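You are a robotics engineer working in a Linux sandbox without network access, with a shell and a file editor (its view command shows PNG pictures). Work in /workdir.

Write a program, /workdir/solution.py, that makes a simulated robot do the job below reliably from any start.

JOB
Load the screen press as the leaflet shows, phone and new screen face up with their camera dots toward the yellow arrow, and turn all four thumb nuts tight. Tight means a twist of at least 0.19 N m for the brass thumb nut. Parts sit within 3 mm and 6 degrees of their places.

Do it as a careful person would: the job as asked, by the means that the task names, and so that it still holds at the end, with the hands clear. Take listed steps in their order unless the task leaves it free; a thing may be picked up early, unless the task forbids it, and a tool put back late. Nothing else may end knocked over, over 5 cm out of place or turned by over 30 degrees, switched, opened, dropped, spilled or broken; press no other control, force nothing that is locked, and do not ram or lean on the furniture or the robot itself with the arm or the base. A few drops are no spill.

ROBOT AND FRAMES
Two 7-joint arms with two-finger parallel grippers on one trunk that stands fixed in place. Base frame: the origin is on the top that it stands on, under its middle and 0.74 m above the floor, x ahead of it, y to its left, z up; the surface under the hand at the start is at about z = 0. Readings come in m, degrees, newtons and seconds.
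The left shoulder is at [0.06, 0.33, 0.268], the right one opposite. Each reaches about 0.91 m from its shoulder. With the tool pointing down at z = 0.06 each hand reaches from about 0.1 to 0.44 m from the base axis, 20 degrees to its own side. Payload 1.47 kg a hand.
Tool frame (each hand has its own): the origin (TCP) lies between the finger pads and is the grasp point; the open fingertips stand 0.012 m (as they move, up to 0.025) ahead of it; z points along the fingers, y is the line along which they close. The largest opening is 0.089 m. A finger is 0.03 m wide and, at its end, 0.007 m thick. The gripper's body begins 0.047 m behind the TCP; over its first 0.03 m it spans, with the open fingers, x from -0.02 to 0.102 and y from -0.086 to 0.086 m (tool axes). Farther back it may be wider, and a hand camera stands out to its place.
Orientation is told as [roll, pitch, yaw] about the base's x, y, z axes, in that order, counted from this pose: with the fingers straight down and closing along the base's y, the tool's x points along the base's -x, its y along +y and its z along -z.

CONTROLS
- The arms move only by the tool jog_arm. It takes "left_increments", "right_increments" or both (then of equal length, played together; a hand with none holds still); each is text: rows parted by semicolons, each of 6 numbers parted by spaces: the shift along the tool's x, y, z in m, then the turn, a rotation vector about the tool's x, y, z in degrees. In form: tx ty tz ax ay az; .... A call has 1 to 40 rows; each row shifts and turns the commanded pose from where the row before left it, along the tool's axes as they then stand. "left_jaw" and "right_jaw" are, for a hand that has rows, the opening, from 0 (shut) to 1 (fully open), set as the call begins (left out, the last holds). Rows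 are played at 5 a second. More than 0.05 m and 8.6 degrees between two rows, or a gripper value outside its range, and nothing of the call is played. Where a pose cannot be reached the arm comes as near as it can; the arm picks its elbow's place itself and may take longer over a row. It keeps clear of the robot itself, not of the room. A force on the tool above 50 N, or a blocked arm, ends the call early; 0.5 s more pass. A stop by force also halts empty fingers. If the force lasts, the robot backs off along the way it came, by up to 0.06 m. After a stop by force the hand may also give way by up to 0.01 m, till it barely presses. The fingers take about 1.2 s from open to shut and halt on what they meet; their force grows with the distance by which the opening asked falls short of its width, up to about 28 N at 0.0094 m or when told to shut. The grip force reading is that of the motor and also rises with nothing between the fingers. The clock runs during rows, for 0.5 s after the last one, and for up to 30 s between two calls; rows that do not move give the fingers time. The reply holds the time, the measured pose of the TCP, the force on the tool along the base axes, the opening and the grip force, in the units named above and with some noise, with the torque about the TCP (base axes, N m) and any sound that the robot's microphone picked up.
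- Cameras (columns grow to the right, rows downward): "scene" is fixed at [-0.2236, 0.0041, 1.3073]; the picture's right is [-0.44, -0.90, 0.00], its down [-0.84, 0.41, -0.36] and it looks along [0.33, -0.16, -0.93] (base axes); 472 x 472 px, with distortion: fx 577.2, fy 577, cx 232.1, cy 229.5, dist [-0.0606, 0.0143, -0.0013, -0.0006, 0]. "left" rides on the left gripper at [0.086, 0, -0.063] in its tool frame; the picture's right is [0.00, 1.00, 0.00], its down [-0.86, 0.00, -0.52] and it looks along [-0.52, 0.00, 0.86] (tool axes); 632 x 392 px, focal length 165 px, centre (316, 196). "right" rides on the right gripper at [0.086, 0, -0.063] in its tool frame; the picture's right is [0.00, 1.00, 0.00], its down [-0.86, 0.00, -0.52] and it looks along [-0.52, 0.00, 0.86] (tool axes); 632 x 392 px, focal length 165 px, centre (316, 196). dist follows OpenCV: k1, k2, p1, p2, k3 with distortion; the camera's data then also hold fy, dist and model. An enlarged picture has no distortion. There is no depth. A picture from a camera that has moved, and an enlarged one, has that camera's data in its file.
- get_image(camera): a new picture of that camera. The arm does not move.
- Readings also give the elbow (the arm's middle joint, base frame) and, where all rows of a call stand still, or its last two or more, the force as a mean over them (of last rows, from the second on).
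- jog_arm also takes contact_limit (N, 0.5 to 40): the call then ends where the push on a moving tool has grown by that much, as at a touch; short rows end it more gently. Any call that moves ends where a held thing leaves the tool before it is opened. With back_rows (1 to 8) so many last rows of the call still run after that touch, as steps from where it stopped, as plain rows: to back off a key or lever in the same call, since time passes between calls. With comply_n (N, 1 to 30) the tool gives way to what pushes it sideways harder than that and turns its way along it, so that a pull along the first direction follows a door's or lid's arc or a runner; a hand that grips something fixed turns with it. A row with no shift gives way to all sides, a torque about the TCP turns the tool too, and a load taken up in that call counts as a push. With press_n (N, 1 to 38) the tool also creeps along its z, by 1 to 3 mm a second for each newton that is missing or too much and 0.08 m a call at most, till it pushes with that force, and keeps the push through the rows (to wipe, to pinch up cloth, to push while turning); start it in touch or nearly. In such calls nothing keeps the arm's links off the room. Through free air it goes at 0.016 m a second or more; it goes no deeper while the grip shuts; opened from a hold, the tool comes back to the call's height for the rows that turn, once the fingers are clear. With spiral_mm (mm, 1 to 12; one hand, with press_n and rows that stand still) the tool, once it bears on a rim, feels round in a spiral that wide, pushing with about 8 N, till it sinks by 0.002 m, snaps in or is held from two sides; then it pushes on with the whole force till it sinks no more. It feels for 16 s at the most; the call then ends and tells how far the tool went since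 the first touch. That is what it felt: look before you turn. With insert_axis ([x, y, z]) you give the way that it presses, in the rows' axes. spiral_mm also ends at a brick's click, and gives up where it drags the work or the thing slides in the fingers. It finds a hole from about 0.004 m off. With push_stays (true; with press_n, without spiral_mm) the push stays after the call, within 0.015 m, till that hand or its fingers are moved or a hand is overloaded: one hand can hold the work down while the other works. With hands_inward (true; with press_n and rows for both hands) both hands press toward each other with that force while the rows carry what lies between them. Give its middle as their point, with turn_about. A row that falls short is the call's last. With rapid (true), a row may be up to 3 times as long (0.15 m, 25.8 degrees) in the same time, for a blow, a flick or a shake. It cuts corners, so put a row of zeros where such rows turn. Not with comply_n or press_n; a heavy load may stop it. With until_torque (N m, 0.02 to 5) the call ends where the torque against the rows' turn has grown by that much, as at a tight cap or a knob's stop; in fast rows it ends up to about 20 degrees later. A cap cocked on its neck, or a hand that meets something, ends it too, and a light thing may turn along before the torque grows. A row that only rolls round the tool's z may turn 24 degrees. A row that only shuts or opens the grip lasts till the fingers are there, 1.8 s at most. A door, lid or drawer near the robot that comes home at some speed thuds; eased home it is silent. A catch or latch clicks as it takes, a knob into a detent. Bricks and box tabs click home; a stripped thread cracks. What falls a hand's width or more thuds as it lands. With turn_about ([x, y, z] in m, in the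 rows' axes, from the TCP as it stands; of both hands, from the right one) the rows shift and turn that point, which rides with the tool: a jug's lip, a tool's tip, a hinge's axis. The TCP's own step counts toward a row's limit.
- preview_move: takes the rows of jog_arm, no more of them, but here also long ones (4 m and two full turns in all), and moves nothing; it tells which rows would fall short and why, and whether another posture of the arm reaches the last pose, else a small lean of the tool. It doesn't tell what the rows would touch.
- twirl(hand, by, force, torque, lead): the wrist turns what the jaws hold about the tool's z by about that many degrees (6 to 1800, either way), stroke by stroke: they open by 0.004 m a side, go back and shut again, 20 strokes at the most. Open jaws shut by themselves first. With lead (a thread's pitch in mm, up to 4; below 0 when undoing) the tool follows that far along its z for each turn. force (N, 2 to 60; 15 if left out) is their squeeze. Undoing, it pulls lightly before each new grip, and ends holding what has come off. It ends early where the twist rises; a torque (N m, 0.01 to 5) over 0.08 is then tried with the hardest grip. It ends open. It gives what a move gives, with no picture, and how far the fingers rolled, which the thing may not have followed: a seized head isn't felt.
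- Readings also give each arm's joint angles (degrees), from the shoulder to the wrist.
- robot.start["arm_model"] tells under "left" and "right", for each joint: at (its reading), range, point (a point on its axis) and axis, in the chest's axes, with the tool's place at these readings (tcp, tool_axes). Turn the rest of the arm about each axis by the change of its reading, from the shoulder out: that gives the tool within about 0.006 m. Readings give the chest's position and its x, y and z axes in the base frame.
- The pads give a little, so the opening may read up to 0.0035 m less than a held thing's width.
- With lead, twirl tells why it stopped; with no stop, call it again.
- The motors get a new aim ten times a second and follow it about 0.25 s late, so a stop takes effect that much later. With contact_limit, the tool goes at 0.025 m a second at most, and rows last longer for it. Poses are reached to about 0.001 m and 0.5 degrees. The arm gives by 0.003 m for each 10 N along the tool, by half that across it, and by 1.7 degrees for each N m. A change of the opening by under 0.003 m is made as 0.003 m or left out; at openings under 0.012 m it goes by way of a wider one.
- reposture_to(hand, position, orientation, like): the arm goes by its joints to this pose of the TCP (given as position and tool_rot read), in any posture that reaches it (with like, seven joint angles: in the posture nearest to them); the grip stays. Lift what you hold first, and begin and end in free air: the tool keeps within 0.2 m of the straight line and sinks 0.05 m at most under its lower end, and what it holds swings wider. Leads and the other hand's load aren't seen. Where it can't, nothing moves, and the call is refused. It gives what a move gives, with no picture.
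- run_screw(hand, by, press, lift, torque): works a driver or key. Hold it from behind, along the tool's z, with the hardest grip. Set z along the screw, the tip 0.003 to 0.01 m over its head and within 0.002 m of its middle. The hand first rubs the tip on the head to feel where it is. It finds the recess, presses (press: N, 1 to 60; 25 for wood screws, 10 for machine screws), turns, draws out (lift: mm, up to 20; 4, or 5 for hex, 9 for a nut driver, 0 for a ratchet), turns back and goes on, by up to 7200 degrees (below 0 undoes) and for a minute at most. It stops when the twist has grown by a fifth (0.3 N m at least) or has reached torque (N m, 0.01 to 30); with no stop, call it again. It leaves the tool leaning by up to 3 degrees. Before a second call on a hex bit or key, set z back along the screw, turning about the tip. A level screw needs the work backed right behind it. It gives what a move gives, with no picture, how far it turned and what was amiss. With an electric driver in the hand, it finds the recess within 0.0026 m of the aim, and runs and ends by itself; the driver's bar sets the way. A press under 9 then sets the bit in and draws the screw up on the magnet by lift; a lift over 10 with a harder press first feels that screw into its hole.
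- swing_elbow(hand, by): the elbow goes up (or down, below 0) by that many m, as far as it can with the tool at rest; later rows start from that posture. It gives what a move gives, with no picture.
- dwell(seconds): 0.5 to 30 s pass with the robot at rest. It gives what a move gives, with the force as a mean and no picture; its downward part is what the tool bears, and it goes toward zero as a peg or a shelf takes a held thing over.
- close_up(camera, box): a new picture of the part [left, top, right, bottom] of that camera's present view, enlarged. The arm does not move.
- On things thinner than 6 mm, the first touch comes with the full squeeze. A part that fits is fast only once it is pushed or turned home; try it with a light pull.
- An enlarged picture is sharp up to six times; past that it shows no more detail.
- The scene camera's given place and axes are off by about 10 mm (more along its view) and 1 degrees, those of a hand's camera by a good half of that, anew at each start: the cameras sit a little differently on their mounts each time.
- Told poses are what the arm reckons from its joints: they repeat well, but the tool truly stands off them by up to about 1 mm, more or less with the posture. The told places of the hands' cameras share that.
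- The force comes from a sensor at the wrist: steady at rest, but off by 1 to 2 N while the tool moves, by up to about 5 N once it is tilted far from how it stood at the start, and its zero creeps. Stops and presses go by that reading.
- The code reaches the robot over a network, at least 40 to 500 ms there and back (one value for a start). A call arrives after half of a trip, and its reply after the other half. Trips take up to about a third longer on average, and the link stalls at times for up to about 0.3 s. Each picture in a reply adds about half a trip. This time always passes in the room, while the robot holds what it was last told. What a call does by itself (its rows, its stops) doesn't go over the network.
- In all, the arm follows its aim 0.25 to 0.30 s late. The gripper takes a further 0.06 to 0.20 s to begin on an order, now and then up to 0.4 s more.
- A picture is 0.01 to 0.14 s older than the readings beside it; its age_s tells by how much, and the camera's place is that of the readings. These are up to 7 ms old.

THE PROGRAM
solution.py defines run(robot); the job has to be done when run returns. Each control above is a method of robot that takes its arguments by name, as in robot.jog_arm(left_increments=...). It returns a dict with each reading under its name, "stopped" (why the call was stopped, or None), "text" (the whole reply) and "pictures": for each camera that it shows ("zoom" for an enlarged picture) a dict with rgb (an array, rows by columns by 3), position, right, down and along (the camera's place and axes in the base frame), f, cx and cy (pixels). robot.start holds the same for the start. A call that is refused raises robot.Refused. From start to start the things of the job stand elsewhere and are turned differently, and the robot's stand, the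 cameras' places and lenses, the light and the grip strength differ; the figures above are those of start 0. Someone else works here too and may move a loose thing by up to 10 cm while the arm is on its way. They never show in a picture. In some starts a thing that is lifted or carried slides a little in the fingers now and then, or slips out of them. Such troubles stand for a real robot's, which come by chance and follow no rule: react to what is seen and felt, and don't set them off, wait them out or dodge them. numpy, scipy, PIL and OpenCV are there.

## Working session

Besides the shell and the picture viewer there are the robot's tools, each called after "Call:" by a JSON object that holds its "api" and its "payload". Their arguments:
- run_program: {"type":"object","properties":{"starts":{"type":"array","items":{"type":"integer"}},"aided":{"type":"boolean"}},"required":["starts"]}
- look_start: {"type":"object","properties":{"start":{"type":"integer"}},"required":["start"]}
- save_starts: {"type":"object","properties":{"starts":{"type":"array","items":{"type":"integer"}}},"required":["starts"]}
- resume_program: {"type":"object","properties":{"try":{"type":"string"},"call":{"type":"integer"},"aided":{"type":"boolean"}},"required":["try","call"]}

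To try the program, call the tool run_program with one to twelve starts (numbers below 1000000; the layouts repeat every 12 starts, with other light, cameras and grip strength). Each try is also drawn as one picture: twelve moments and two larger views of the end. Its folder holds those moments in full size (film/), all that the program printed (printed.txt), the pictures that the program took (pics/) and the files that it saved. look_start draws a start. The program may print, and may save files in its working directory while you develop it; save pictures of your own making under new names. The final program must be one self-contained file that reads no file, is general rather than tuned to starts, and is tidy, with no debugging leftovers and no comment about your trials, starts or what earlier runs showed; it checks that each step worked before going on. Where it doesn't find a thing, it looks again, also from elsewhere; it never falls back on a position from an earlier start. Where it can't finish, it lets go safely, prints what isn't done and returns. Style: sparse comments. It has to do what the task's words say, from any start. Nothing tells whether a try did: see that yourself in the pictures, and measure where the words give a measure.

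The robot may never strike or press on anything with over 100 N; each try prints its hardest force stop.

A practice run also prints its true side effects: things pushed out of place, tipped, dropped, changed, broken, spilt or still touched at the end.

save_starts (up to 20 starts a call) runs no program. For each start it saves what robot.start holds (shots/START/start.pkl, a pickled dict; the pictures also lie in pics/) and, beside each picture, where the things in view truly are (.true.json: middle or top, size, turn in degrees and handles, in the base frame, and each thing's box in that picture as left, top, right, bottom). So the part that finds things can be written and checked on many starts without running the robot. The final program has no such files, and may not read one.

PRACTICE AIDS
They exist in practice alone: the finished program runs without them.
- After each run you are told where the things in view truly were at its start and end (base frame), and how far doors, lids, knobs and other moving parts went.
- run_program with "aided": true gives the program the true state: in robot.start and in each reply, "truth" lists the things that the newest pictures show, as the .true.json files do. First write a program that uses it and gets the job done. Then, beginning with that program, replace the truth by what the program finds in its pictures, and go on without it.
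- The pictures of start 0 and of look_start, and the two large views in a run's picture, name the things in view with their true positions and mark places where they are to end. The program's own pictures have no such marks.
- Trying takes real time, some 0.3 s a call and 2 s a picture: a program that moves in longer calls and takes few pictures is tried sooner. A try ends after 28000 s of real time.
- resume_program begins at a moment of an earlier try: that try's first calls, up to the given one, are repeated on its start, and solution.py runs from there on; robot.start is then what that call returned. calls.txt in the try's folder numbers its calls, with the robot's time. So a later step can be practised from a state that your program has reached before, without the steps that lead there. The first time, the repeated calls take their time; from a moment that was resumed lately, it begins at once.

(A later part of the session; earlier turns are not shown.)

```bash
cd /workdir && cat src/d_find.py src/dev.py
```

```text
# ---------------------------------------------------------------- finding things

class Plan:
    """A picture laid flat at the height z, in which the outlines of flat shapes are sought."""

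    def __init__(self, view, z, cell, reach=.33):
        x, y = (np.arange(c - reach, c + reach, cell) for c in view.p[:2])
        self.P = np.dstack([*np.meshgrid(x, y, indexing='ij'), np.full((len(x), len(y)), z)])
        self.cell, self.seen = cell, view.sees(self.P)
        tones = cv2.GaussianBlur(view.sample(view.pixel(self.P)), (0, 0), .6)
        self.slopes = [g * self.seen[..., None] * 3 for g in np.gradient(tones, axis=(0, 1))]

    def edge(self, outward, signed):
        """How clear an edge across this direction is; a signed one has to be lighter inside."""
        (x, y), (a, b) = self.slopes, outward[:2].astype(np.float32)
        if signed:
            return np.clip((-(x[..., 0] * a + y[..., 0] * b) - .5 * np.abs(x[..., 0] * b - y[..., 0] * a)) / .4, -1, 1)
        along, across = (np.sqrt(np.einsum('ijk,ijk->ij', g, g)) for g in (x * a + y * b, x * b - y * a))
        return np.clip((along - across) / .2, 0, 1)

    def score(self, sides, signed):
        """For each place, the mean clearness along sides given as (points, outward direction)."""
        total = np.zeros(self.seen.shape, np.float32)
        for points, outward in sides:
            edge = self.edge(outward, signed)
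            for i, j in np.rint(points[:, :2] / self.cell).astype(int):
                total += np.roll(edge, (-i, -j), (0, 1))
        return total / sum(len(points) for points, _ in sides)

    def peaks(self, score, least, apart):
        tops = (score >= cv2.dilate(score, np.ones((int(apart / self.cell) * 2 + 1,) * 2))) & (score > least) & self.seen
        return sorted(zip(*np.nonzero(tops)), key=lambda k: -score[k])

    def rectangles(self, length, width, signed, step, least):
        """Middle and heading of each likely rectangle."""
        scores = []
        for angle in range(0, 180, step):
            along, across = level(angle), level(angle + 90)
            spread = np.linspace(-.38, .38, 9)[:, None]
            sides = [(s * width / 2 * across + spread * length * along, s * across) for s in (-1, 1)]
            sides += [(s * length / 2 * along + spread[::2] * width * across, s * along) for s in (-1, 1)]
            scores.append(self.score(sides if signed else [(np.r_[a[0], b[0]], a[1]) for a, b in (sides[:2], sides[2:])], signed))
        return [(self.P[k], step * np.argmax([score[k] for score in scores]))
                for k in self.peaks(np.max(scores, 0), least, width / 8)[:24]]

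    def washers(self, outer, inner):
        ways = circle(1, count=12)
        sides = [(np.array([outer * way, -inner * way]), way) for way in ways]
        return [self.P[k] for k in self.peaks(self.score(sides, True), .4, outer)[:12]]


def lying(kind, p, angle):
    return Part(kind, np.r_[p[:2], kind.width / 2], turn(UP, angle) @ turn([0, 1, 0], 90))


def standing(kind, p, angle=0):
    return Part(kind, np.r_[p[:2], kind.rest + kind.height / 2], turn(UP, angle))


def face(view, part):
    """Tones from all over a part."""
    kind = part.kind
    P = part.at(np.concatenate([kind.hull[::3] * share for share in (.3, .55, .8)]))
    return view.sample(view.pixel(P[view.sees(P)])) if view.sees(P).any() else np.zeros((1, 3))


def shows_label(view, part):
    x, y, hue = part.kind.label
    P = part.at(np.r_[circle(.002), circle(.004)] + [x, y, part.kind.height / 2])
    return has_hue(view.sample(view.pixel(P)), hue, .25).mean() > .35


def looks_right(view, part):
    """Whether the colours inside a part's outline are those of its kind."""
    kind, tones = part.kind, face(view, part)
    if kind.hue is not None:
        return has_hue(tones, kind.hue, .55 if kind is NUT else .45).mean() > .5
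    if (np.linalg.norm(tones[:, 1:], axis=1) < .27).mean() < .7:
        return False
    if kind is PLATE:
        return not any(shows_label(view, Part(other, part.p, part.R @ turn(UP, a))) for other in (PHONE, SCREEN) for a in (0, 180))
    return kind is SLEEVE or shows_label(view, part)


def is_shown(target, views):
    """Whether the views show a part at a pose."""
    seen = fit(target, views, .004, (.003, .003, .0005 if len(views) == 1 else .0025, 0, 0, .05))
    log('  check', target.kind.name, ((seen.p - target.p) * 1e3).round(1), round(angle_of(seen.R @ target.R.T), 1), round(seen.match, 2), looks_right(views[-1], seen))  #DEV
    return (seen.match > (.5 if target.kind is SLEEVE else .3) and is_near(seen, target)
            and any(looks_right(view, seen) for view in views))


def peg_shows(peg, views):
    """Whether the tip of a peg stands out of its hole."""
    tip = peg.at(np.outer(np.linspace(.009, .0135, 4), UP))
    log('  peg', [(round(heading(view.p - peg.p)), has_hue(view.sample(view.pixel(tip)), RED, .45).sum()) for view in views])  #DEV
    return any(has_hue(view.sample(view.pixel(tip)), RED, .45).all() for view in views
               if np.linalg.norm((view.p - peg.p)[:2]) > .4 * (view.p - peg.p)[2])


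def guesses(view, kinds, astray):
    """Rough poses of parts; with `astray`, also of round ones on their sides and of flat ones at any height."""
    for kind in kinds:
        if kind.hue is not None:
            for p, length, width, angle in blobs(view, kind.hue, kind.rest + kind.height / 2):
                if .5 * kind.length < length < 1.4 * kind.length + 1.5 * kind.height and width > .35 * kind.width:
                    yield standing(kind, p, angle)
                    if astray and kind in (PEG, NUT):
                        p = view.point(view.pixel(p), kind.width / 2)
                        yield from (lying(kind, p, angle + a) for a in ((0, 180) if kind is PEG else (90, 270)))
    if SLEEVE in kinds:
        yield from (standing(SLEEVE, p) for p in Plan(view, SLEEVE.height, .0012).washers(.007, .0035))
        if astray:
            yield from (lying(SLEEVE, *at) for at in Plan(view, .007, .0015).rectangles(.026, .014, True, 15, .5))
    sheets = [kind for kind in kinds if kind in (PHONE, SCREEN, PLATE)]
    for z in ((.006, .02, .04) if astray else (.018,)) if sheets else ():
        for p, angle in Plan(view, z, .002).rectangles(.124, .058, False, 3, .4 if astray else .5):
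            for kind, a in itertools.product(sheets, (0, 180)):
                if kind.label or not a:
                    yield Part(kind, p - kind.height / 2 * UP, turn(UP, angle + a)) if astray else standing(kind, p, angle + a)


def refine(part, views, reach=.003, astray=False):
    """The part fitted to several views at once, on whichever support suits them best."""
    kind = part.kind

    def on(foot):
        return Part(kind, views[0].point(views[0].pixel(part.p), part.p[2] + foot - part.foot), part.R)

    feet = (0, TRAY, RISER) if astray else (kind.rest,) if kind.rest else (0, TRAY)
    best = max((fit(on(foot), views, reach, (.004, .004, .0005, 0, 0, .1)) for foot in feet), key=lambda p: p.match)
    if astray:
        tilt = 0 if kind.round and kind is not TOKEN else .15
        free = [fit(on(foot), views, .008 if tilt else reach, (.008, .008, .008, tilt, tilt, .1))
                for foot in [part.foot, *np.arange(.004, .06, .008)]]
        free = fit(max(free, key=lambda p: p.match), views, .003, (.004, .004, .004, tilt, tilt, .1))
        if free.match > best.match + .04 and free.foot > -.002:
            return free
    return best


def in_sight(view, part, room, known):
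    ray = view.point(view.pixel(part.p) + np.zeros((16, 1)), np.linspace(part.p[2], CLUTTER, 16)[:, None])
    return (view.sees(part.at(part.kind.hull[::5])).mean() > .7 and room.shows(view.p, part.p)
            and trunk_distance(part.p * [1, 1, 0]) > .004
            and all(other.distance(ray).min() > 0 for other in known))


def recognise(views, room, kinds, known, astray=False):
    """The parts of these kinds that the views show, beside the known ones."""
    rough = []
    for view in views:
        for guess in guesses(view, kinds, astray):
            if in_sight(view, guess, room, [] if astray else known) and (guess.kind.hue is not None or looks_right(view, guess)):
                part = refine(guess, [view], .004, True) if astray else fit(guess, [view], .004, (.006, .006, .002, 0, 0, .2))
                if part.match > .5 and looks_right(view, part):
                    rough.append((part, view))
    fine = []
    for part, view in sorted(rough, key=lambda pair: -pair[0].match):
        if not any(other.kind is part.kind and np.linalg.norm(other.p - part.p) < .003
                   and other.R[:, 2] @ part.R[:, 2] > .9 for other in fine):
            others = [v for v in views if v is not view and in_sight(v, part, room, known)]
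            others.sort(key=lambda v: np.linalg.norm(v.p - part.p))
            fits = [refine(part, [view, other], .004, astray) for other in others[:2]] or [refine(part, [view], .003, astray)]
            fine.append(max(fits, key=lambda p: p.match))
    chosen = []
    for part in sorted(fine, key=lambda p: p.kind.round + .3 * (p.kind is PLATE) - p.match):
        spare = part.kind.round or sum(other.kind is part.kind for other in chosen) < part.kind.count
        if spare and part.match > .5 and not any(part.clashes(other) for other in chosen + known):
            chosen.append(part)
    return chosen


def find_leaflet(views):
    """The middle of the leaflet's foot, and the heading that faces it; or None."""
    half, found = Room.LEAFLET_WIDTH / 2, []
    rise = Room.LEAFLET_HEIGHT / 2 / math.sin(math.radians(Room.LEAFLET_SLOPE))
    card = Kind('leaflet', 1, slab(2 * rise, 2 * half, .001, 0))
    card.tint = LIGHT
    for view in views:
        plan = Plan(view, 0, .003, .55)
        for angle in range(-16, 17, 2):
            ahead, side = level(angle), level(angle + 90)
            score = plan.score([(np.linspace(-half, half, 60)[:, None] * side, -ahead)], True)
            R = turn(UP, angle) @ turn([0, 1, 0], -Room.LEAFLET_SLOPE)
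            found += [(score[k], Part(card, plan.P[k] + rise * R[:, 0], R)) for k in plan.peaks(score, .55, .03)[:1]]
    found = [fit(part, views, .015, (.02, .02, 0, 0, 0, .05)) for _, part in sorted(found, key=lambda f: -f[0])[:4]]
    best = max(found, key=lambda part: part.match, default=None)
    log('leaflet', best and (best.at([-rise, 0, 0]), heading(best.R[:, 0]), best.match))  #DEV
    find_leaflet.best = best  #DEV
    if best and best.match > .25:
        return best.at([-rise, 0, 0]), heading(best.R[:, 0]), half


import pickle, time, types, sys, base64, zlib
REFUSAL = 200
np.set_printoptions(precision=4, suppress=True, linewidth=200)
LOG = []
def log(*a):
    LOG.append(' '.join(map(str, a)))
    if str(a[0]) in ('LOST', 'SLID'): print(*a)
KEPT, SNAPS, TAG, CALLS, STATE = [], {}, [''], [0], None
def keep(view):
    if TAG[0] is not None: KEPT.append(dict(n=len(KEPT), call=CALLS[0], tag=TAG[0], arm=view.eye.arm.name, rgb=cv2.imencode('.png', view.rgb)[1].tobytes(), f=view.f, centre=view.centre, told=view.told, tool=(*view.tool, view.opening), offset=view.eye.offset.copy(), truth=getattr(view.eye, 'truth', None), q=view.eye.arm.q))
def dump():
    open('log.txt', 'w').write('\n'.join(LOG) + '\n'); print(collections.Counter(l[8:50] for l in LOG if l.startswith('TROUBLE')))
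    pickle.dump(KEPT, open('views.pkl', 'wb')); pickle.dump(SNAPS, open('snaps.pkl', 'wb'))
class Counted:
    def __init__(s, robot):
        s.robot, s.Refused, s.start = robot, robot.Refused, robot.start
        if STATE: s.start = dict(pickle.loads(zlib.decompress(base64.b85decode(STATE)))['start'], **{k: v for k, v in robot.start.items() if k != 'pictures'})
    def __getattr__(s, name):
        def call(**k):
            CALLS[0] += 1
            r = getattr(s.robot, name)(**k)
            if r.get('stopped') and 'as was asked' not in r['stopped'] and 'spiral_mm' not in k and name != 'twirl': log('STOP', CALLS[0], name, r['stopped'][:200])
            for l in r['text'].split('\n'):
                if 'sound' in l or 'heard' in l or 'microphone' in l: log('SOUND', CALLS[0], l[:120])
            return r
        return call
def pack(p): return p and (p.kind.name, p.p, p.R, p.match)
def unpack(t):
    if t: p = Part({k.name: k for k in KINDS + (PRESS,)}[t[0]], t[1], t[2]); p.match = t[3]; return p
def snapshot(job):
    start = {'pictures': {}}
    for a in job.arms:
        pic = job.robot.start['pictures'][a.name]
        start.update({k: v for k, v in a.reply.items() if k.startswith(a.name)})
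        start['pictures'][a.name] = dict(pic, rgb=np.zeros_like(pic['rgb'][:1, :1]))
    SNAPS[CALLS[0]] = dict(start=start, n=len(job.fitted), fitted=[job.places.index(p) for p in job.fitted], rests=[pack(p) for p in job.rests], doubt=job.in_doubt, loose=[pack(p) for p in job.loose], leaflet=job.room.leaflet, last=job.last, call=CALLS[0],
        arms=[dict(press=pack(a.press), jaw=a.jaw, marks=a.marks.patches, eye={k: v for k, v in vars(a.eye).items() if k not in ('arm', 'truth')}) for a in job.arms])
def restore(job):
    if not STATE: return False
    s = pickle.loads(zlib.decompress(base64.b85decode(STATE)))
    job.fitted, job.rests, job.in_doubt = [job.places[k] for k in s['fitted']], [unpack(p) for p in s['rests']], s['doubt']
    job.loose, job.room.leaflet, job.last, CALLS[0] = [unpack(p) for p in s['loose']], s['leaflet'], s['last'], s['call']
    for a, d in zip(job.arms, s['arms']): a.press, a.jaw = unpack(d['press']), d['jaw']; vars(a.eye).update(d['eye']); a.marks = Marks.__new__(Marks); a.marks.patches = d['marks']
    for k in s['views']:
        p, R = k['told']
        v = View(dict(rgb=cv2.imdecode(np.frombuffer(k['rgb'], np.uint8), 1), f=k['f'], cx=k['centre'][0] + .5, cy=k['centre'][1] + .5, position=p, right=R[:, 0], down=R[:, 1], along=R[:, 2]), getattr(job, k['arm']).eye)
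        KEPT[-1]['tag'] = 'survey'; job.overview.append(v)
    return True
```

```bash
cd /workdir && sed -n 1,480p src/e_job.py
```

```text
# ---------------------------------------------------------------- grips

Approach = collections.namedtuple('Approach', 'arm p R opening q')
BITE = {PEG: .015, SLEEVE: .014, NUT: .005}
SMALL_LEANS, LARGE_LEANS, RIGHTING_LEAN = (5, -5, 9, -9), (20, -20, 28, -30, -42, -55), -57


def grip_pose(part, side, lean):
    """The tool's pose for gripping a part across its width."""
    kind, R = part.kind, tool_axes(side, lean)
    corner = .012 * np.clip(lean / 35, -1, 1) if abs(lean) > 10 else .007 * (kind is SLEEVE and part.upright)
    if not kind.round:
        R = Rotation.align_vectors(part.R[:, 2], UP)[0].as_matrix() @ R
    if part.upright:
        aim = part.at([0, 0, BITE.get(kind, min(.001, kind.height - .0037)) - kind.height / 2])
    else:
        aim = part.at([0, 0, max(0, .021 - kind.height / 2) * (lean == RIGHTING_LEAN and kind is not NUT)])
        aim[2] = part.foot + .3 * kind.width - .004
    p = aim - R @ [corner, 0, tip_depth(kind.width)]
    lowest = (p + finger_points(kind.width) @ R.T)[:, 2].min()
    return Pose(p + max(0, TRAY * (part.foot > TRAY / 2) + .001 - lowest) * UP, R)


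def hover_over(p, R):
    """Where the tool waits for a pose: a little above it, and from there back along the fingers."""
    near = p + .025 * UP
    return near + R[:, 2] * (max(HOVER, p[2] + .055) - near[2]) / R[2, 2]


def finger_room(pose, opening, parts):
    P = pose.p + np.r_[finger_points(opening), body_points(opening)] @ pose.R.T
    return min([part.distance(P).min() for part in parts if np.linalg.norm(part.p - pose.p) < .25], default=1.)


def zoom_for(kind, near):
    return (3.6 if near else 2.4) if kind.round else (1.2 if near else 1.7)


class Hand(Arm):
    """An arm with its camera, its own measure of the press, and the part that it holds, in the tool's frame."""

    def __init__(self, robot, name, room):
        super().__init__(robot, name, room)
        self.eye = Eye(self)
        self.usual, self.unusual = (PLAIN, FOLDED) if name == 'left' else (FOLDED, PLAIN)
        self.press = self.marks = self.held = self.first_sight = None

    def hold(self, part):
        self.held = part
        self.load = np.empty((0, 3)) if part is None else part.at(part.kind.hull[::3])

    def approach(self, pose, opening, wrists):
        """The way down to a pose; or None."""
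        p, R = pose
        q = self.posture([Pose(at, R) for at in (hover_over(p, R), p + .025 * UP, p)], wrists, opening)
        return None if q is None else Approach(self, p, R, opening, q)

    def effort(self, pose):
        """A cost for rolling far, and for coming near the end of the last joint."""
        joint = wrap(self.last_joint(self.polar(pose)))
        return abs(joint - self.q[6]) / 200 + max(0, abs(joint) - 90) / 50

    def second_sight(self, at, zoom):
        """A view with the hand rolled aside, if there is room for that."""
        start, toward = self.polar(self.pose), np.copysign(1, self.q[6]) * SENSE[self.name]
        for roll in toward * np.array([80, -80, 50, -50]):
            stops = [start, start + [0, 0, 0, roll, 0, 0]]
            gaps = self.gaps(stops)
            if gaps.min() > min(.006, gaps[0] - .001) and self.can_follow(*self.path(stops, 3)):
                self.roll(-roll)
                return [self.eye.look(at, zoom)]
        return []

    def sight_held(self):
        """The held part as the camera shows it now, in the tool's frame."""
        kind = self.held.kind
        view = self.eye.look(self.held.within(self).p, zoom_for(kind, True))
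        guess = self.held.within(view.tool)
        seen = max((fit(Part(kind, guess.p - sag * UP, guess.R), [view], reach, (.004, .0008, .004, 0, .04, .01), self.R)
                    for reach, sag in ((.003, 0), (.003, .003), (.003, .006), (.009, 0))), key=lambda part: part.match)
        held = seen.seen_from(view.tool)
        held.match = seen.match
        log('   held', ((held.p - self.held.p) * 1e3).round(1), Rotation.from_matrix(held.R @ self.held.R.T).as_rotvec(degrees=True).round(1), round(held.match, 2), self.opening)  #DEV
        KEPT[-1]['held'] = (self.held.kind.name, self.held.p, self.held.R)  #DEV
        return held

    def grips_still(self):
        self.rest()
        return self.opening > self.held.kind.width - .0037

    def has_slid(self):
        """Compare a flat part with its first sight, and allow for a slide along its length."""
        if self.held.kind.round:
            return False
        before, now = self.first_sight, self.sight_held()
        shift = (now.p - before.p) @ self.held.R[:, 0]
        if min(now.match, before.match) < .55 or abs(shift) < .002:
            return False
        log('SLID', (shift * 1e3).round(1))  #DEV
        self.hold(Part(now.kind, self.held.at([shift, 0, 0]), self.held.R))
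        self.first_sight = now
        return True

    def feel_down(self, p, R, force=3):
        """Go toward a pose; tells whether something was met on the way."""
        return bool(self.move(p, R, contact_limit=force, rest=0))

    def rise(self):
        """Leave the parts below by the way of the approach, first drawing a load away from what overhangs it."""
        if self.p[2] > HOVER - .005:
            return
        p, R = self.p + .007 * UP, self.R
        if self.held and not self.held.kind.round:
            def room(shift):
                path = np.linspace(p + shift, hover_over(p + shift, R), 12)
                return min(self.distance(path[:, None] + self.load @ R.T).min(), .008)

            shift = max((d * level(heading(R[:, 0])) for d in (0, .01, -.01, .02, -.02, .03, -.03)), key=room)
            if shift.any():
                self.move(p, R)
                self.move(p + shift, R, contact_limit=5)
        near, top = self.p + .025 * UP, hover_over(self.p, R)
        places = [self.p + .008 * UP, *np.linspace(near, top, int(np.linalg.norm(top - near) / .03) + 2)]
        if self.follow(places, [R] * len(places))['stopped']:
            raise Trouble(self.reply['stopped'])

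    def release(self, opening):
        self.grip(opening)
        self.hold(None)
        self.rise()


# ---------------------------------------------------------------- the job

def places():
    """Where the parts belong, in the frame of the press and in the order of the leaflet."""
    yield from (Part(PEG, hole + (PEG.height / 2 - .01) * UP) for hole in HOLES)
    top = 0
    for kind in SHEETS:
        yield Part(kind, (top + kind.height / 2) * UP)
        top += kind.height
    yield from (Part(SLEEVE, stud + SLEEVE.height / 2 * UP) for stud in STUDS)
    yield from (Part(BAR, [x, 0, top + BAR.height / 2], turn(UP, 90)) for x in STUDS[:2, 0])
    yield from (Part(NUT, stud + (top + BAR.height + NUT.height / 2) * UP) for stud in STUDS)
    yield Part(TOKEN, PIN + TOKEN.height / 2 * UP)


OUTLOOKS = {'left': [(.28, -.08), (.28, .14), (.13, .12)],
            'right': [(.36, -.54), (.19, -.52), (.28, -.27), (.13, -.16)]}
GUIDE_TOPS = {PEG: BED, TOKEN: BED + .012, SLEEVE: STUD_TOP, BAR: STUD_TOP, NUT: STUD_TOP}
TWIST, THREAD, SLIDE = .27, .006, .007


class Job:
    def __init__(self, robot):
        self.robot, self.room = robot, Room()
        self.left, self.right = self.arms = [Hand(robot, name, self.room) for name in SHOULDER]
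        self.left.other, self.right.other = self.right, self.left
        self.places, self.fitted = list(places()), []
        self.loose, self.rests, self.failed, self.overview = [], [], [], []
        self.last, self.in_doubt = np.array([.3, -.5, 0]), False

    @property
    def todo(self):
        return [place for place in self.places if place not in self.fitted]

    @property
    def nearest(self):
        """The hand that is nearer to the press."""
        return min(self.arms, key=lambda arm: np.linalg.norm(arm.p - arm.press.p))

    def fixtures(self, arm):
        return [arm.press] + [part.within(arm.press) for part in [Part(STUD, stud) for stud in STUDS] + self.fitted]

    # -------- looking round

    def survey(self):
        first = [View(self.robot.start['pictures'][arm.name], arm.eye) for arm in self.arms]
        self.room.leaflet = find_leaflet(first)
        for arm in self.arms:
            TAG[0] = 'survey'  #DEV
            views = [view for x, y in OUTLOOKS[arm.name] for view in self.look_from(arm, [x, y, .2], 0)]
            balance(arm.eye, views)
            self.overview += views
            self.measure_press(arm)
        for view in first + self.overview:
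            view.correct()
        self.room.leaflet = find_leaflet(first)
        self.rests = [part for part in self.note(self.overview, KINDS) if not part.kind.round]
        return True

    def look_from(self, arm, p, side, at=None, zoom=1.6):
        pose = Pose(np.array(p, float), tool_axes(side))
        q = arm.posture([pose], arm.usual)
        if q is not None:
            arm.other.park()
            with contextlib.suppress(Unreachable):
                arm.travel(pose, q)
                return [arm.eye.look(at, zoom)]
        return []

    def measure_press(self, arm):
        found = [pair[0] for pair in map(find_press, self.overview) if pair]
        press = arm.other.press or max(found, key=lambda part: part.match, default=None)
        if press is None:
            raise Trouble('the press is not to be seen')
        views, first = [], round((heading(arm.R[:, 0]) + SENSE[arm.name] * arm.q[6]) / 45)
        TAG[0] = 'press'  #DEV
        for count, k in enumerate(range(first - 4, first + 4)):
            aside = .04 * level(135 * k + 45)
            for shift in aside, -aside, .05 * level(-60 * SENSE[arm.name]):
                if len(views) <= count:
                    views += self.look_from(arm, press.p + shift + (.105 + .04 * (k % 2)) * UP, 45 * k, press.p, 1.8)
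        arm.press = calibrate(arm.eye, views)
        arm.marks = Marks(arm.press, views)

    def press_stands(self, arm):
        """Whether one of the marks on the press is seen where it should be."""
        camera = arm.p + arm.R @ arm.eye.place
        TAG[0] = 'mark'  #DEV
        for mark in sorted((0, 1), key=lambda mark: np.linalg.norm(arm.marks.middle(arm.press, mark) - camera)):
            if arm.marks.confirm(arm.eye.look(arm.marks.middle(arm.press, mark), 2.8), arm.press, mark):
                return True
        return False

    def find_press_again(self, arm):
        """Look at the press from several sides, and follow it if it has moved."""
        old = guess = arm.press
        TAG[0] = 'again'  #DEV
        for sides in (0, 180), (30, 150, 210, -30), (0, 180, 90, -90):
            views = [view for side in heading(guess.R[:, 0]) + np.array(sides)
                     for view in self.look_from(arm, guess.p + .15 * UP, side, guess.p + .06 * level(side), 1.7)]
            new = arm.marks.locate(views, guess) if views else Part(PRESS, guess.p, guess.R)
            log('PRESS', new.p, round(heading(new.R[:, 0]), 1), round(new.match, 2), len(views))  #DEV
            if new.match > .7:
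                if np.abs(new.at(STUDS) - old.at(STUDS)).max() > .0012:
                    for hand in self.arms:
                        hand.press = hand.press.seen_from(old).within(new)
                return
            guess = new if new.match > .4 else guess
        raise Trouble('the press cannot be made out')

    def note(self, views, kinds, astray=False):
        """Bring the list of loose parts up to date from these views; returns the parts seen."""
        found = recognise(views, self.room, kinds, self.fixtures(views[0].eye.arm), astray)
        found = [new for new in found if not any(new.clashes(old) for old in self.loose
                                                 if old.kind is not new.kind and not old.kind.round)]
        self.loose = found + [old for old in self.loose if not any(old.clashes(new) for new in found)]
        return found

    def look_round(self, arm, p, side, height, offsets):
        """A view of a point from one side, with the hand at the first of some offsets that it can take."""
        for offset in offsets:
            view = self.look_from(arm, np.r_[p[:2], height] + offset * level(side), side, p)
            if view:
                return view
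        return []

    def look_for(self, kind, p):
        """Look at a patch of the bench from three sides; tells whether that turned up one more part of a kind."""
        arm = self.left if p[1] > -.1 else self.right
        known = sum(part.kind is kind for part in self.loose)
        TAG[0] = 'search ' + kind.name  #DEV
        views = [view for side in heading(p - SHOULDER[arm.name]) + np.array([180, 70, -70])
                 for view in self.look_round(arm, p * [1, 1, 0], side, .18, (-.06, -.01, -.11, .04))]
        if views:
            log('  found', [(part.p.round(3), part.R[:, 2].round(2), round(part.match, 2)) for part in  #DEV
            self.note(views, [kind], True)
            ], 'call', CALLS[0])  #DEV
        return sum(part.kind is kind for part in self.loose) > known

    def search(self, kind):
        """Look over the bench for a missing part, beginning where one was last seen."""
        spots = [np.array([x, y, 0]) for x in (.03, .2, .37) for y in np.arange(-.68, .3, .15)]
        spots.sort(key=lambda p: np.linalg.norm((p - self.last)[:2]))
        if not any(self.look_for(kind, p) for p in [self.last] + spots):
            raise Hopeless('no %s is to be found' % kind.name)

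    # -------- planning

    def has_failed(self, arm, pose):
        return any(way.arm is arm and np.linalg.norm(way.p - pose.p) < .012 and angle_of(way.R.T @ pose.R) < width
                   for way, width in self.failed)

    def placings(self, arm, held, target, others, wrists):
        """The ways to bring a held part to a pose, those with most room for the fingers first."""
        kind, options = held.kind, []
        for angle in range(0, 360, 10 if kind.round else 360 if kind.label else 180):
            R = turn(UP, angle) @ target.R @ held.R.T
            pose = Pose(target.p - R @ held.p, R)
            gap = min(finger_room(pose, kind.width + slack, others) for slack in (0, .005))
            if gap > .0008 and R[2, 2] < -.4:
                options.append((arm.effort(pose) - min(gap, .007) * 1000, len(options), pose))
        for _, _, pose in sorted(options):
            way = not self.has_failed(arm, pose) and arm.approach(pose, kind.width + .005, wrists)
            if way:
                yield way

    def seatings(self, arm, held, place):
        target = place.within(arm.press)
        if place.kind is NUT:
            target.p[2] += THREAD
        others = [part for part in self.fixtures(arm)[1:] if place.kind.round or part.kind.round]
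        if abs(held.R[2, 2]) > .97:
            yield from self.placings(arm, held, target, others, arm.usual)

    def grips(self, arm, part, leans, wrists):
        """The ways to grip a part, the better ones first."""
        kind, options = part.kind, []
        others = [other for other in self.loose + self.fixtures(arm) if other is not part]
        if not kind.round:
            others = [other for other in others if other.kind.round or not other.covers(part)]
        axis = heading(part.R[:, 0 if part.upright else 2])
        for side, lean in itertools.product(range(0, 360, 15) if kind.round and part.upright else (axis, axis + 180), leans):
            pose = grip_pose(part, side, lean)
            gap, slack = max((min(finger_room(pose, kind.width + slack, others), slack / 2), slack) for slack in (.013, .008))
            if gap > (-.002 if part.astray else .0025):
                options.append((abs(lean) / 10 - gap * 1000 + arm.effort(pose), len(options), pose, kind.width + slack))
        for _, _, pose, opening in sorted(options):
            way = not self.has_failed(arm, pose) and arm.approach(pose, opening, wrists)
            if way:
                yield way

    def grip_plans(self, part, place):
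        """The ways to grip a part: first those by which it can go straight to its place, or can be stood up."""
        arms = sorted(self.arms, key=lambda arm: np.linalg.norm(part.p - SHOULDER[arm.name]) + .05 * (arm is self.right))
        choices = [(arm, arm.usual) for arm in arms] + [(arms[0], arms[0].unusual)]
        for leans, (arm, wrists) in itertools.product([(0,), SMALL_LEANS] if part.upright else [(RIGHTING_LEAN,)], choices):
            for way in itertools.islice(self.grips(arm, part, leans, wrists), 8):
                held = part.seen_from(way)
                if any(self.seatings(arm, held, place) if place and part.upright else self.set_downs(arm, held, True)):
                    yield way
        for arm, wrists in choices + [(arms[1], arms[1].unusual)]:
            yield from self.grips(arm, part, (0,) + SMALL_LEANS[2:] + LARGE_LEANS, wrists)

    def reach(self, ways, what):
        """Go above the first of some ways that the robot can take."""
        for way in itertools.islice(ways, 40):
            arm = way.arm
            arm.other.park()
            if arm.held is None and abs(arm.jaw - way.opening) > .002:
                arm.grip(way.opening)
            try:
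                arm.travel(Pose(hover_over(way.p, way.R), way.R), way.q, [way.p + .025 * UP, way.p])
                return way
            except Unreachable:
                self.failed.append((way, 6))
        raise Unreachable('there is no way to ' + what)

    # -------- picking up

    def examine(self, arm, part):
        """Look at a part from two sides; returns it as now seen, and the views."""
        kind = part.kind
        TAG[0] = 'hover ' + kind.name  #DEV
        views = [arm.eye.look(part.p, zoom_for(kind, False))] + arm.second_sight(part.p, zoom_for(kind, False))
        self.loose.remove(part)
        self.note(views, {place.kind for place in self.todo if place.kind.round or place.kind is kind})
        found = [new for new in self.loose if new.kind is kind and new.covers(part)]
        if part.astray or not found:
            again = refine(part, views, .005, True)
            if again.match > max([.55] + [new.match for new in found]) and looks_right(views[0], again):
                self.loose = [again] + [other for other in self.loose if other not in found]
                found = [again]
        if not found:
            raise Trouble('the %s is not where it was' % kind.name)
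        found[0].tries = part.tries
        return found[0], views

    def pick(self, part, place):
        """Take a part up; returns the hand that holds it."""
        kind, seen_by = part.kind, None
        self.last, part.tries = part.p, part.tries + 1
        log(kind.name, part.p.round(3), part.R[:, 2].round(2), round(part.match, 2), 'call', CALLS[0])  #DEV
        for _ in range(4):
            way = self.reach(self.grip_plans(part, place), 'grip the ' + kind.name)
            if way.arm is seen_by:
                break
            old = part  #DEV
            (part, views), seen_by = self.examine(way.arm, part), way.arm
            log('  seen', way.arm.name, part.p.round(4), ((part.p - old.p) * 1e3).round(1), round(part.match, 2), len(views))  #DEV
        else:
            raise Trouble('neither hand gets at the %s' % kind.name)
        arm = way.arm
        arm.go(way.p + (part.at(kind.hull)[:, 2].max() + .035 - way.p[2]) * UP, way.R)
        TAG[0] = 'near ' + kind.name  #DEV
        view = arm.eye.look(part.p, zoom_for(kind, True))
        check = fit(part, [view], .004, (.01, .01, .0005, 0, 0, .2))
        seen = fit(part, views + [view], .002, (.003, .003, .0005, 0, 0, .1))
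        log('  near', arm.polar(arm.pose)[3:].round(), ((check.p - part.p) * 1e3).round(1), round(check.match, 2), ((seen.p - part.p) * 1e3).round(1), round(seen.match, 2), arm.q.round())  #DEV
        if check.match < .45 or np.linalg.norm((check.p - part.p)[:2]) > .003:
            raise Trouble('the %s has moved' % kind.name)
        R = way.R if kind.round and part.upright else seen.R @ part.R.T @ way.R
        self.take(way, seen, seen.p + R @ way.R.T @ (way.p - part.p), R)
        self.loose.remove(part)
        TAG[0] = 'gripped ' + kind.name  #DEV
        if not kind.round:
            arm.first_sight = arm.sight_held()
            self.rests = [seen if rest.covers(seen) and not seen.astray else rest for rest in self.rests]
        arm.rise()
        return arm

    def take(self, way, part, p, R):
        """Go down round a part and close the fingers on it."""
        arm, kind = way.arm, part.kind
        arm.settle(np.r_[p[:2], arm.p[2]], R, .0004)
        growth = (tip_depth(kind.width) - tip_depth(arm.opening)) * -R[2, 2]
        on_ground = kind.height < .006 and part.foot < TRAY + .002
        if arm.feel_down(p - (growth + .003) * on_ground * UP, R, 4):
            higher = arm.p + (growth + .0004) * UP
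            log('   touched', ((higher - p) * 1e3).round(1))  #DEV
            if higher[2] - p[2] > max(.002, kind.height - BITE.get(kind, .001) - .0035) or not part.upright and higher[2] - p[2] > .002:
                self.failed += [(way, 25), (way._replace(R=way.R @ turn(UP, 180)), 25 * kind.round)]
                raise Trouble('the fingers meet something beside the %s' % kind.name)
            p = np.r_[p[:2], higher[2]]
        arm.settle(p, R)
        held = part.seen_from(arm)
        arm.grip(kind.width - (.0065 if kind.height < .005 else .0095))
        if not -.0036 < arm.opening - kind.width < .0018:
            log('   opening', arm.opening)  #DEV
            arm.grip(way.opening)
            self.failed.append((way, 10 * kind.round))
            raise Trouble('the fingers do not close on the %s' % kind.name)
        if not (kind.round and part.upright):
            axis = held.R[:, 0 if part.upright else 2]
            held.R = Rotation.align_vectors(axis * [1, 0, 1], axis)[0].as_matrix() @ held.R
        held.p[1] = 0
        arm.hold(held)

    # -------- setting down

    def free_spots(self, arm, radius):
        """Patches of bare bench, those near the press first."""
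        spots = np.array([[x, y, 0] for x in np.arange(.18, .42, .02) for y in np.arange(-.64, .24, .02)])
        gaps = [part.distance(spots) for part in self.loose + [arm.press]] + [self.room.leaflet_distance(spots) - .01]
        gaps += [np.linalg.norm(spots - base * [1, 1, 0], axis=1) - .16 for base in SHOULDER.values()]
        for spot in sorted(spots[np.min(gaps, 0) > radius + .01], key=lambda spot: np.linalg.norm(spot - arm.press.p)):
            patch = spot + np.r_[circle(radius * .4), circle(radius)]
            tones = [view.sample(view.pixel(patch)) for view in self.overview if view.sees(patch).all()]
            if any(np.linalg.norm(some[:, 1:], axis=1).max() < .18 for some in tones):
                yield spot

    def set_downs(self, arm, held, upright):
        """The ways to put a held part on a free rest of its size, or to stand or lay it on the bench."""
        kind, others = held.kind, self.loose + self.fixtures(arm)
        rests = [standing(kind, rest.p, heading(rest.R[:, 0]) + angle) for rest in self.rests for angle in (0, 180)
                 if abs(rest.kind.width - kind.width) < .001 and not any(rest.covers(part) for part in self.loose)]
        rests.sort(key=lambda rest: np.linalg.norm(rest.p - SHOULDER[arm.name]) + 2 * np.linalg.norm(rest.p - arm.press.p))
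        spots = itertools.islice(self.free_spots(arm, max(.03, kind.length / 2 + .005)), 0, 90, 6)
        spots = (Part(kind, spot + kind.height / 2 * UP) if upright else lying(kind, spot, 0) for spot in spots)
        for target in itertools.chain(rests, spots):
            for wrists in arm.usual, arm.unusual:
                yield from itertools.islice(self.placings(arm, held, target, others, wrists), 3)

    def set_aside(self, arm):
        """Put the held part down, to be gripped anew."""
        kind = arm.held.kind
        ways = itertools.chain(self.set_downs(arm, arm.held, True), self.set_downs(arm, arm.held, False) if kind.round else [])
        way = self.reach(ways, 'set the %s down' % kind.name)
        arm.go(way.p + .014 * UP, way.R)
        arm.feel_down(way.p - .004 * UP, way.R, 2)
        log('  aside', arm.held.within(way).p.round(3), ((arm.p - way.p) * 1e3).round(1))  #DEV
        part = arm.held.within(way)
        part.match = 1.
        self.loose.append(part)
        arm.release(kind.width + .008)

    def seat(self, arm, place):
        """Bring the held part home and let go of it."""
        kind = place.kind
        for attempt in range(3):
            way = self.reach(self.seatings(arm, arm.held, place), 'seat the ' + kind.name)
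            TAG[0] = 'carried ' + kind.name  #DEV
            slid, moved = arm.has_slid(), not self.press_stands(arm)
            if moved:
                self.find_press_again(arm)
            if slid or moved:
                way = self.reach(self.seatings(arm, arm.held, place), 'seat the ' + kind.name)
```

```bash
cd /workdir && sed -n '481,$p' src/e_job.py
```

```text
            p, R = way.p + .0012 * bool(attempt) * level(180 * attempt + 45), way.R
            entry = max(GUIDE_TOPS.get(kind, BED + .021) - arm.held.within(way).foot, 0) + SLIDE + .002
            arm.go(p + (entry + .003) * UP, R)
            arm.settle(p + entry * UP, R, .0004)
            if self.lower(arm, p, R):
                log('  seated', round(heading(R[:, 0])), arm.q.round())  #DEV
                return arm.release(way.opening)
            arm.rise()
        raise Trouble('the %s does not go in' % kind.name)

    def lower(self, arm, p, R):
        """Lower a held part, feeling for its way in; tells whether it got home, given that it may have slid."""
        kind, aim = arm.held.kind, p - .004 * UP
        arm.rest()
        idle = arm.force
        for _ in range(4):
            met = arm.feel_down(aim, R)
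            if not arm.grips_still():
                raise Trouble('the %s has slipped out' % kind.name)
            push = (arm.force - idle) * [1, 1, 0]
            log('   lower', met, ((arm.p - p) * 1e3).round(1), (arm.force - idle).round(1))  #DEV
            if met and kind not in SHEETS and arm.p[2] - p[2] > .0005:
                arm.jog([np.zeros(6)] * 2, press_n=8, spiral_mm=5, insert_axis=(-arm.R[2]).tolist())
                log('   spiral', ((arm.p - p) * 1e3).round(1), arm.force.round(1), str(arm.reply['stopped'])[30:60])  #DEV
                break
            if arm.p[2] - p[2] < .003 or np.linalg.norm(push) < .6:
                break
            aim[:2] = arm.p[:2] + .0008 * unit(push)[:2]
            arm.move(np.r_[aim[:2], arm.p[2] + .001], R)
        return arm.p[2] - p[2] < SLIDE

    # -------- checking

    def sits(self, arm, place, lift=0.):
        """Whether the camera shows a part in its place, or `lift` above it."""
        target = place.within(arm.press)
        target.p[2] += lift
        TAG[0] = 'check ' + place.kind.name  #DEV
        views = [arm.eye.look(target.p, zoom_for(place.kind, False))]
        return is_shown(target, views) or is_shown(target, views + arm.second_sight(target.p, zoom_for(place.kind, False)))

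    def audit(self):
        """Look whether the pegs and the top layer are still in. For a peg that is out, the layers have to come off."""
        arm = self.nearest
        self.find_press_again(arm)
        TAG[0] = 'audit'  #DEV
        views = [view for side in heading(arm.press.R[:, 0]) + np.array([180, 270, 0, 90])
                 for view in self.look_round(arm, arm.press.p, side, .13, (.05, .025, 0))]
        free = not any(place.kind is BAR for place in self.fitted)
        layers = [place for place in self.fitted if place.kind in SHEETS and free]
        out = [place for place in layers[-1:] if not any(is_shown(place.within(arm.press), [view]) for view in views)]
        pegs = [place for place in self.fitted if place.kind is PEG and not peg_shows(place.within(arm.press), views)]
        if pegs and free:
            self.loose += [place.within(arm.press) for place in layers if place not in out]
            out = layers
        out += pegs
        log('AUDIT', len(views), [(place.kind.name, place.p.round(3)) for place in out])  #DEV
        self.fitted = [place for place in self.fitted if place not in out]
        self.last, self.in_doubt = arm.press.p, False
        for kind in {place.kind for place in out} - {part.kind for part in self.loose}:
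            self.look_for(kind, arm.press.p)

    # -------- tightening

    def turnings(self, nut):
        """The ways to put the fingers round a nut on its stud, those that leave room for long strokes first."""
        for arm in sorted(self.arms, key=lambda arm: np.linalg.norm(arm.p - arm.press.p)):
            p = nut.within(arm.press).p + (.0055 - NUT.height / 2 + tip_depth(NUT.width)) * UP
            ways = [arm.approach(Pose(p, tool_axes(-side)), NUT.width + .011, arm.usual[:1]) for side in range(0, 360, 10)]
            strokes = []
            for k, way in enumerate(ways):
                ahead = [ways[(k + n) % 36] for n in range(22)]
                room = len(list(itertools.takewhile(lambda pair: all(pair) and abs(pair[0].q[6] - pair[1].q[6]) < 30,
                                                    zip(ahead, ahead[1:]))))
                if room > 8:
                    strokes.append((arm.effort(Pose(p, way.R)) - room, k))
            yield from (ways[k] for _, k in sorted(strokes)[:4])

    def tighten(self, nut):
        """Turn a nut down till its twist is reached; returns how far it has turned."""
        way = self.reach(self.turnings(nut), 'turn a thumb nut')
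        if not self.press_stands(way.arm):
            self.find_press_again(way.arm)
            way = self.reach(self.turnings(nut), 'turn a thumb nut')
        arm, turned = way.arm, 0
        arm.go(way.p + .018 * UP, way.R)
        if arm.feel_down(way.p, way.R, 4):
            raise Trouble('the fingers do not get round a thumb nut')
        for _ in range(8):
            arm.settle(way.p, way.R, .0004)
            reply = arm.read(self.robot.twirl(hand=arm.name, by=1080, force=15, torque=TWIST, lead=1.))
            log('   twirl', round(heading(way.R[:, 0])), ((arm.p - way.p) * 1e3).round(1), arm.q.round(), [line for line in reply['text'].split('\n') if line.startswith(('fingers', 'strokes', 'stopped'))], reply['t'], reply.get('fingers rolled'))  #DEV
            turned += sum(map(float, re.findall(r'fingers rolled: (\S+)', reply['text'])))
            arm.grip(way.opening)
            if 'torque asked' in reply['text']:
                arm.rise()
                if not self.sits(arm, nut):
                    raise Trouble('a thumb nut stops short of its bar')
                return turned
            if 'on nothing' in reply['text']:
                break
            arm.roll(30 - (heading(way.R[:, 0]) - heading(arm.R[:, 0]) + 30) % 360)
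        raise Trouble('a thumb nut does not get tight')

    def tighten_all(self):
        """Go round the nuts till none gives any more, since tightening one may ease another."""
        nuts, firm = [place for place in self.places if place.kind is NUT], 1
        for nut in nuts * 4:
            firm = firm + 1 if self.persist(self.tighten, nut) < 45 else 1
            if firm == len(nuts):
                return
        raise Hopeless('the thumb nuts do not stay tight')

    # -------- the course of the work

    def recover(self):
        """After a trouble, get both hands free and up, and look for what has been dropped."""
        for arm in self.arms:
            self.in_doubt |= bool(self.fitted) and arm.press.distance(arm.p * [1, 1, 0]) < .07
            if arm.held and not arm.grips_still():
                log('LOST', arm.held.kind.name, arm.p)  #DEV
                kind, self.last = arm.held.kind, arm.p
                arm.hold(None)
                arm.rise()
                self.look_for(kind, self.last)
            arm.rise()
            if arm.held:
                self.set_aside(arm)

    def persist(self, step, *arguments):
        """Try a step till it has worked; returns its result."""
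        trouble = None
        for _ in range(10):
            try:
                if trouble:
                    self.recover()
                return step(*arguments)
            except (Trouble, self.robot.Refused) as error:
                log('TROUBLE', error)  #DEV
                trouble = error
        raise Hopeless(trouble)

    def fit_part(self, place):
        """Fetch a part and bring it to a place, or to where it can be gripped better."""
        kind = place.kind
        parts = [part for part in self.loose if part.kind is kind]
        part = min(parts, key=lambda part: part.tries // 3 + (part.match < .62) - part.astray / 2 + part.p[1] / 10)
        arm = self.pick(part, place)
        if not any(self.seatings(arm, arm.held, place)):
            return self.set_aside(arm)
        self.seat(arm, place)
        self.last = place.within(arm.press).p
        if not self.sits(arm, place, THREAD * (kind is NUT)):
            self.in_doubt = True
            return self.look_for(kind, self.last)
        self.enter(place)

    def enter(self, place):
        if place.kind is NUT:
            self.persist(self.tighten, place)
        self.fitted.append(place)
        self.failed = []
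        if place is self.places[-2]:
            self.tighten_all()

    def advance(self):
        """Do the one thing that is due next."""
        place, press = self.todo[0], self.right.press
        target = place.within(press)
        target.p[2] += THREAD * (place.kind is NUT)
        self.loose = [part for part in self.loose if part.tries < 6]
        there = [part for part in self.loose if part.kind is place.kind and is_near(part, target)]
        strays = [part for part in self.loose if press.distance(part.p * [1, 1, 0]) < .001
                  and (self.in_doubt or part.kind is not place.kind)]
        if there:
            self.loose.remove(there[0])
            self.enter(place)
        elif strays:
            self.set_aside(self.pick(max(strays, key=lambda part: part.p[2]), None))
        elif self.in_doubt:
            self.audit()
        elif not any(part.kind is place.kind for part in self.loose):
            self.failed = []
            self.search(place.kind)
        else:
            self.fit_part(place)

    def work(self):
        if not restore(self):  #DEV
            self.persist(self.survey)  #DEDENT
        for _ in range(4 * len(self.places)):
            snapshot(self)  #DEV
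            self.persist(self.advance)
            if not self.todo:
                return
        raise Hopeless('the work makes no headway')

    def stand_clear(self):
        """Put down what is still held, and take the hands away."""
        for arm in self.arms:
            with contextlib.suppress(Trouble, self.robot.Refused):
                if arm.held:
                    arm.rise()
                    self.set_aside(arm)
            with contextlib.suppress(Trouble, self.robot.Refused):
                if arm.held:
                    arm.feel_down(arm.p * [1, 1, 0], arm.R)
                    arm.release(arm.opening + .01)
                arm.rise()
                arm.park()


def run(robot):
    robot = Counted(robot)  #DEV
    job = Job(robot)
    try:
        job.work()
    except Hopeless as reason:
        left = collections.Counter(place.kind.name for place in job.todo)
        print('Stopped: %s. Not done: %s.' % (reason, ', '.join('%d x %s' % (n, name) for name, n in left.items())))
    finally:  #DEV
        dump()  #DEV
    job.stand_clear()
```

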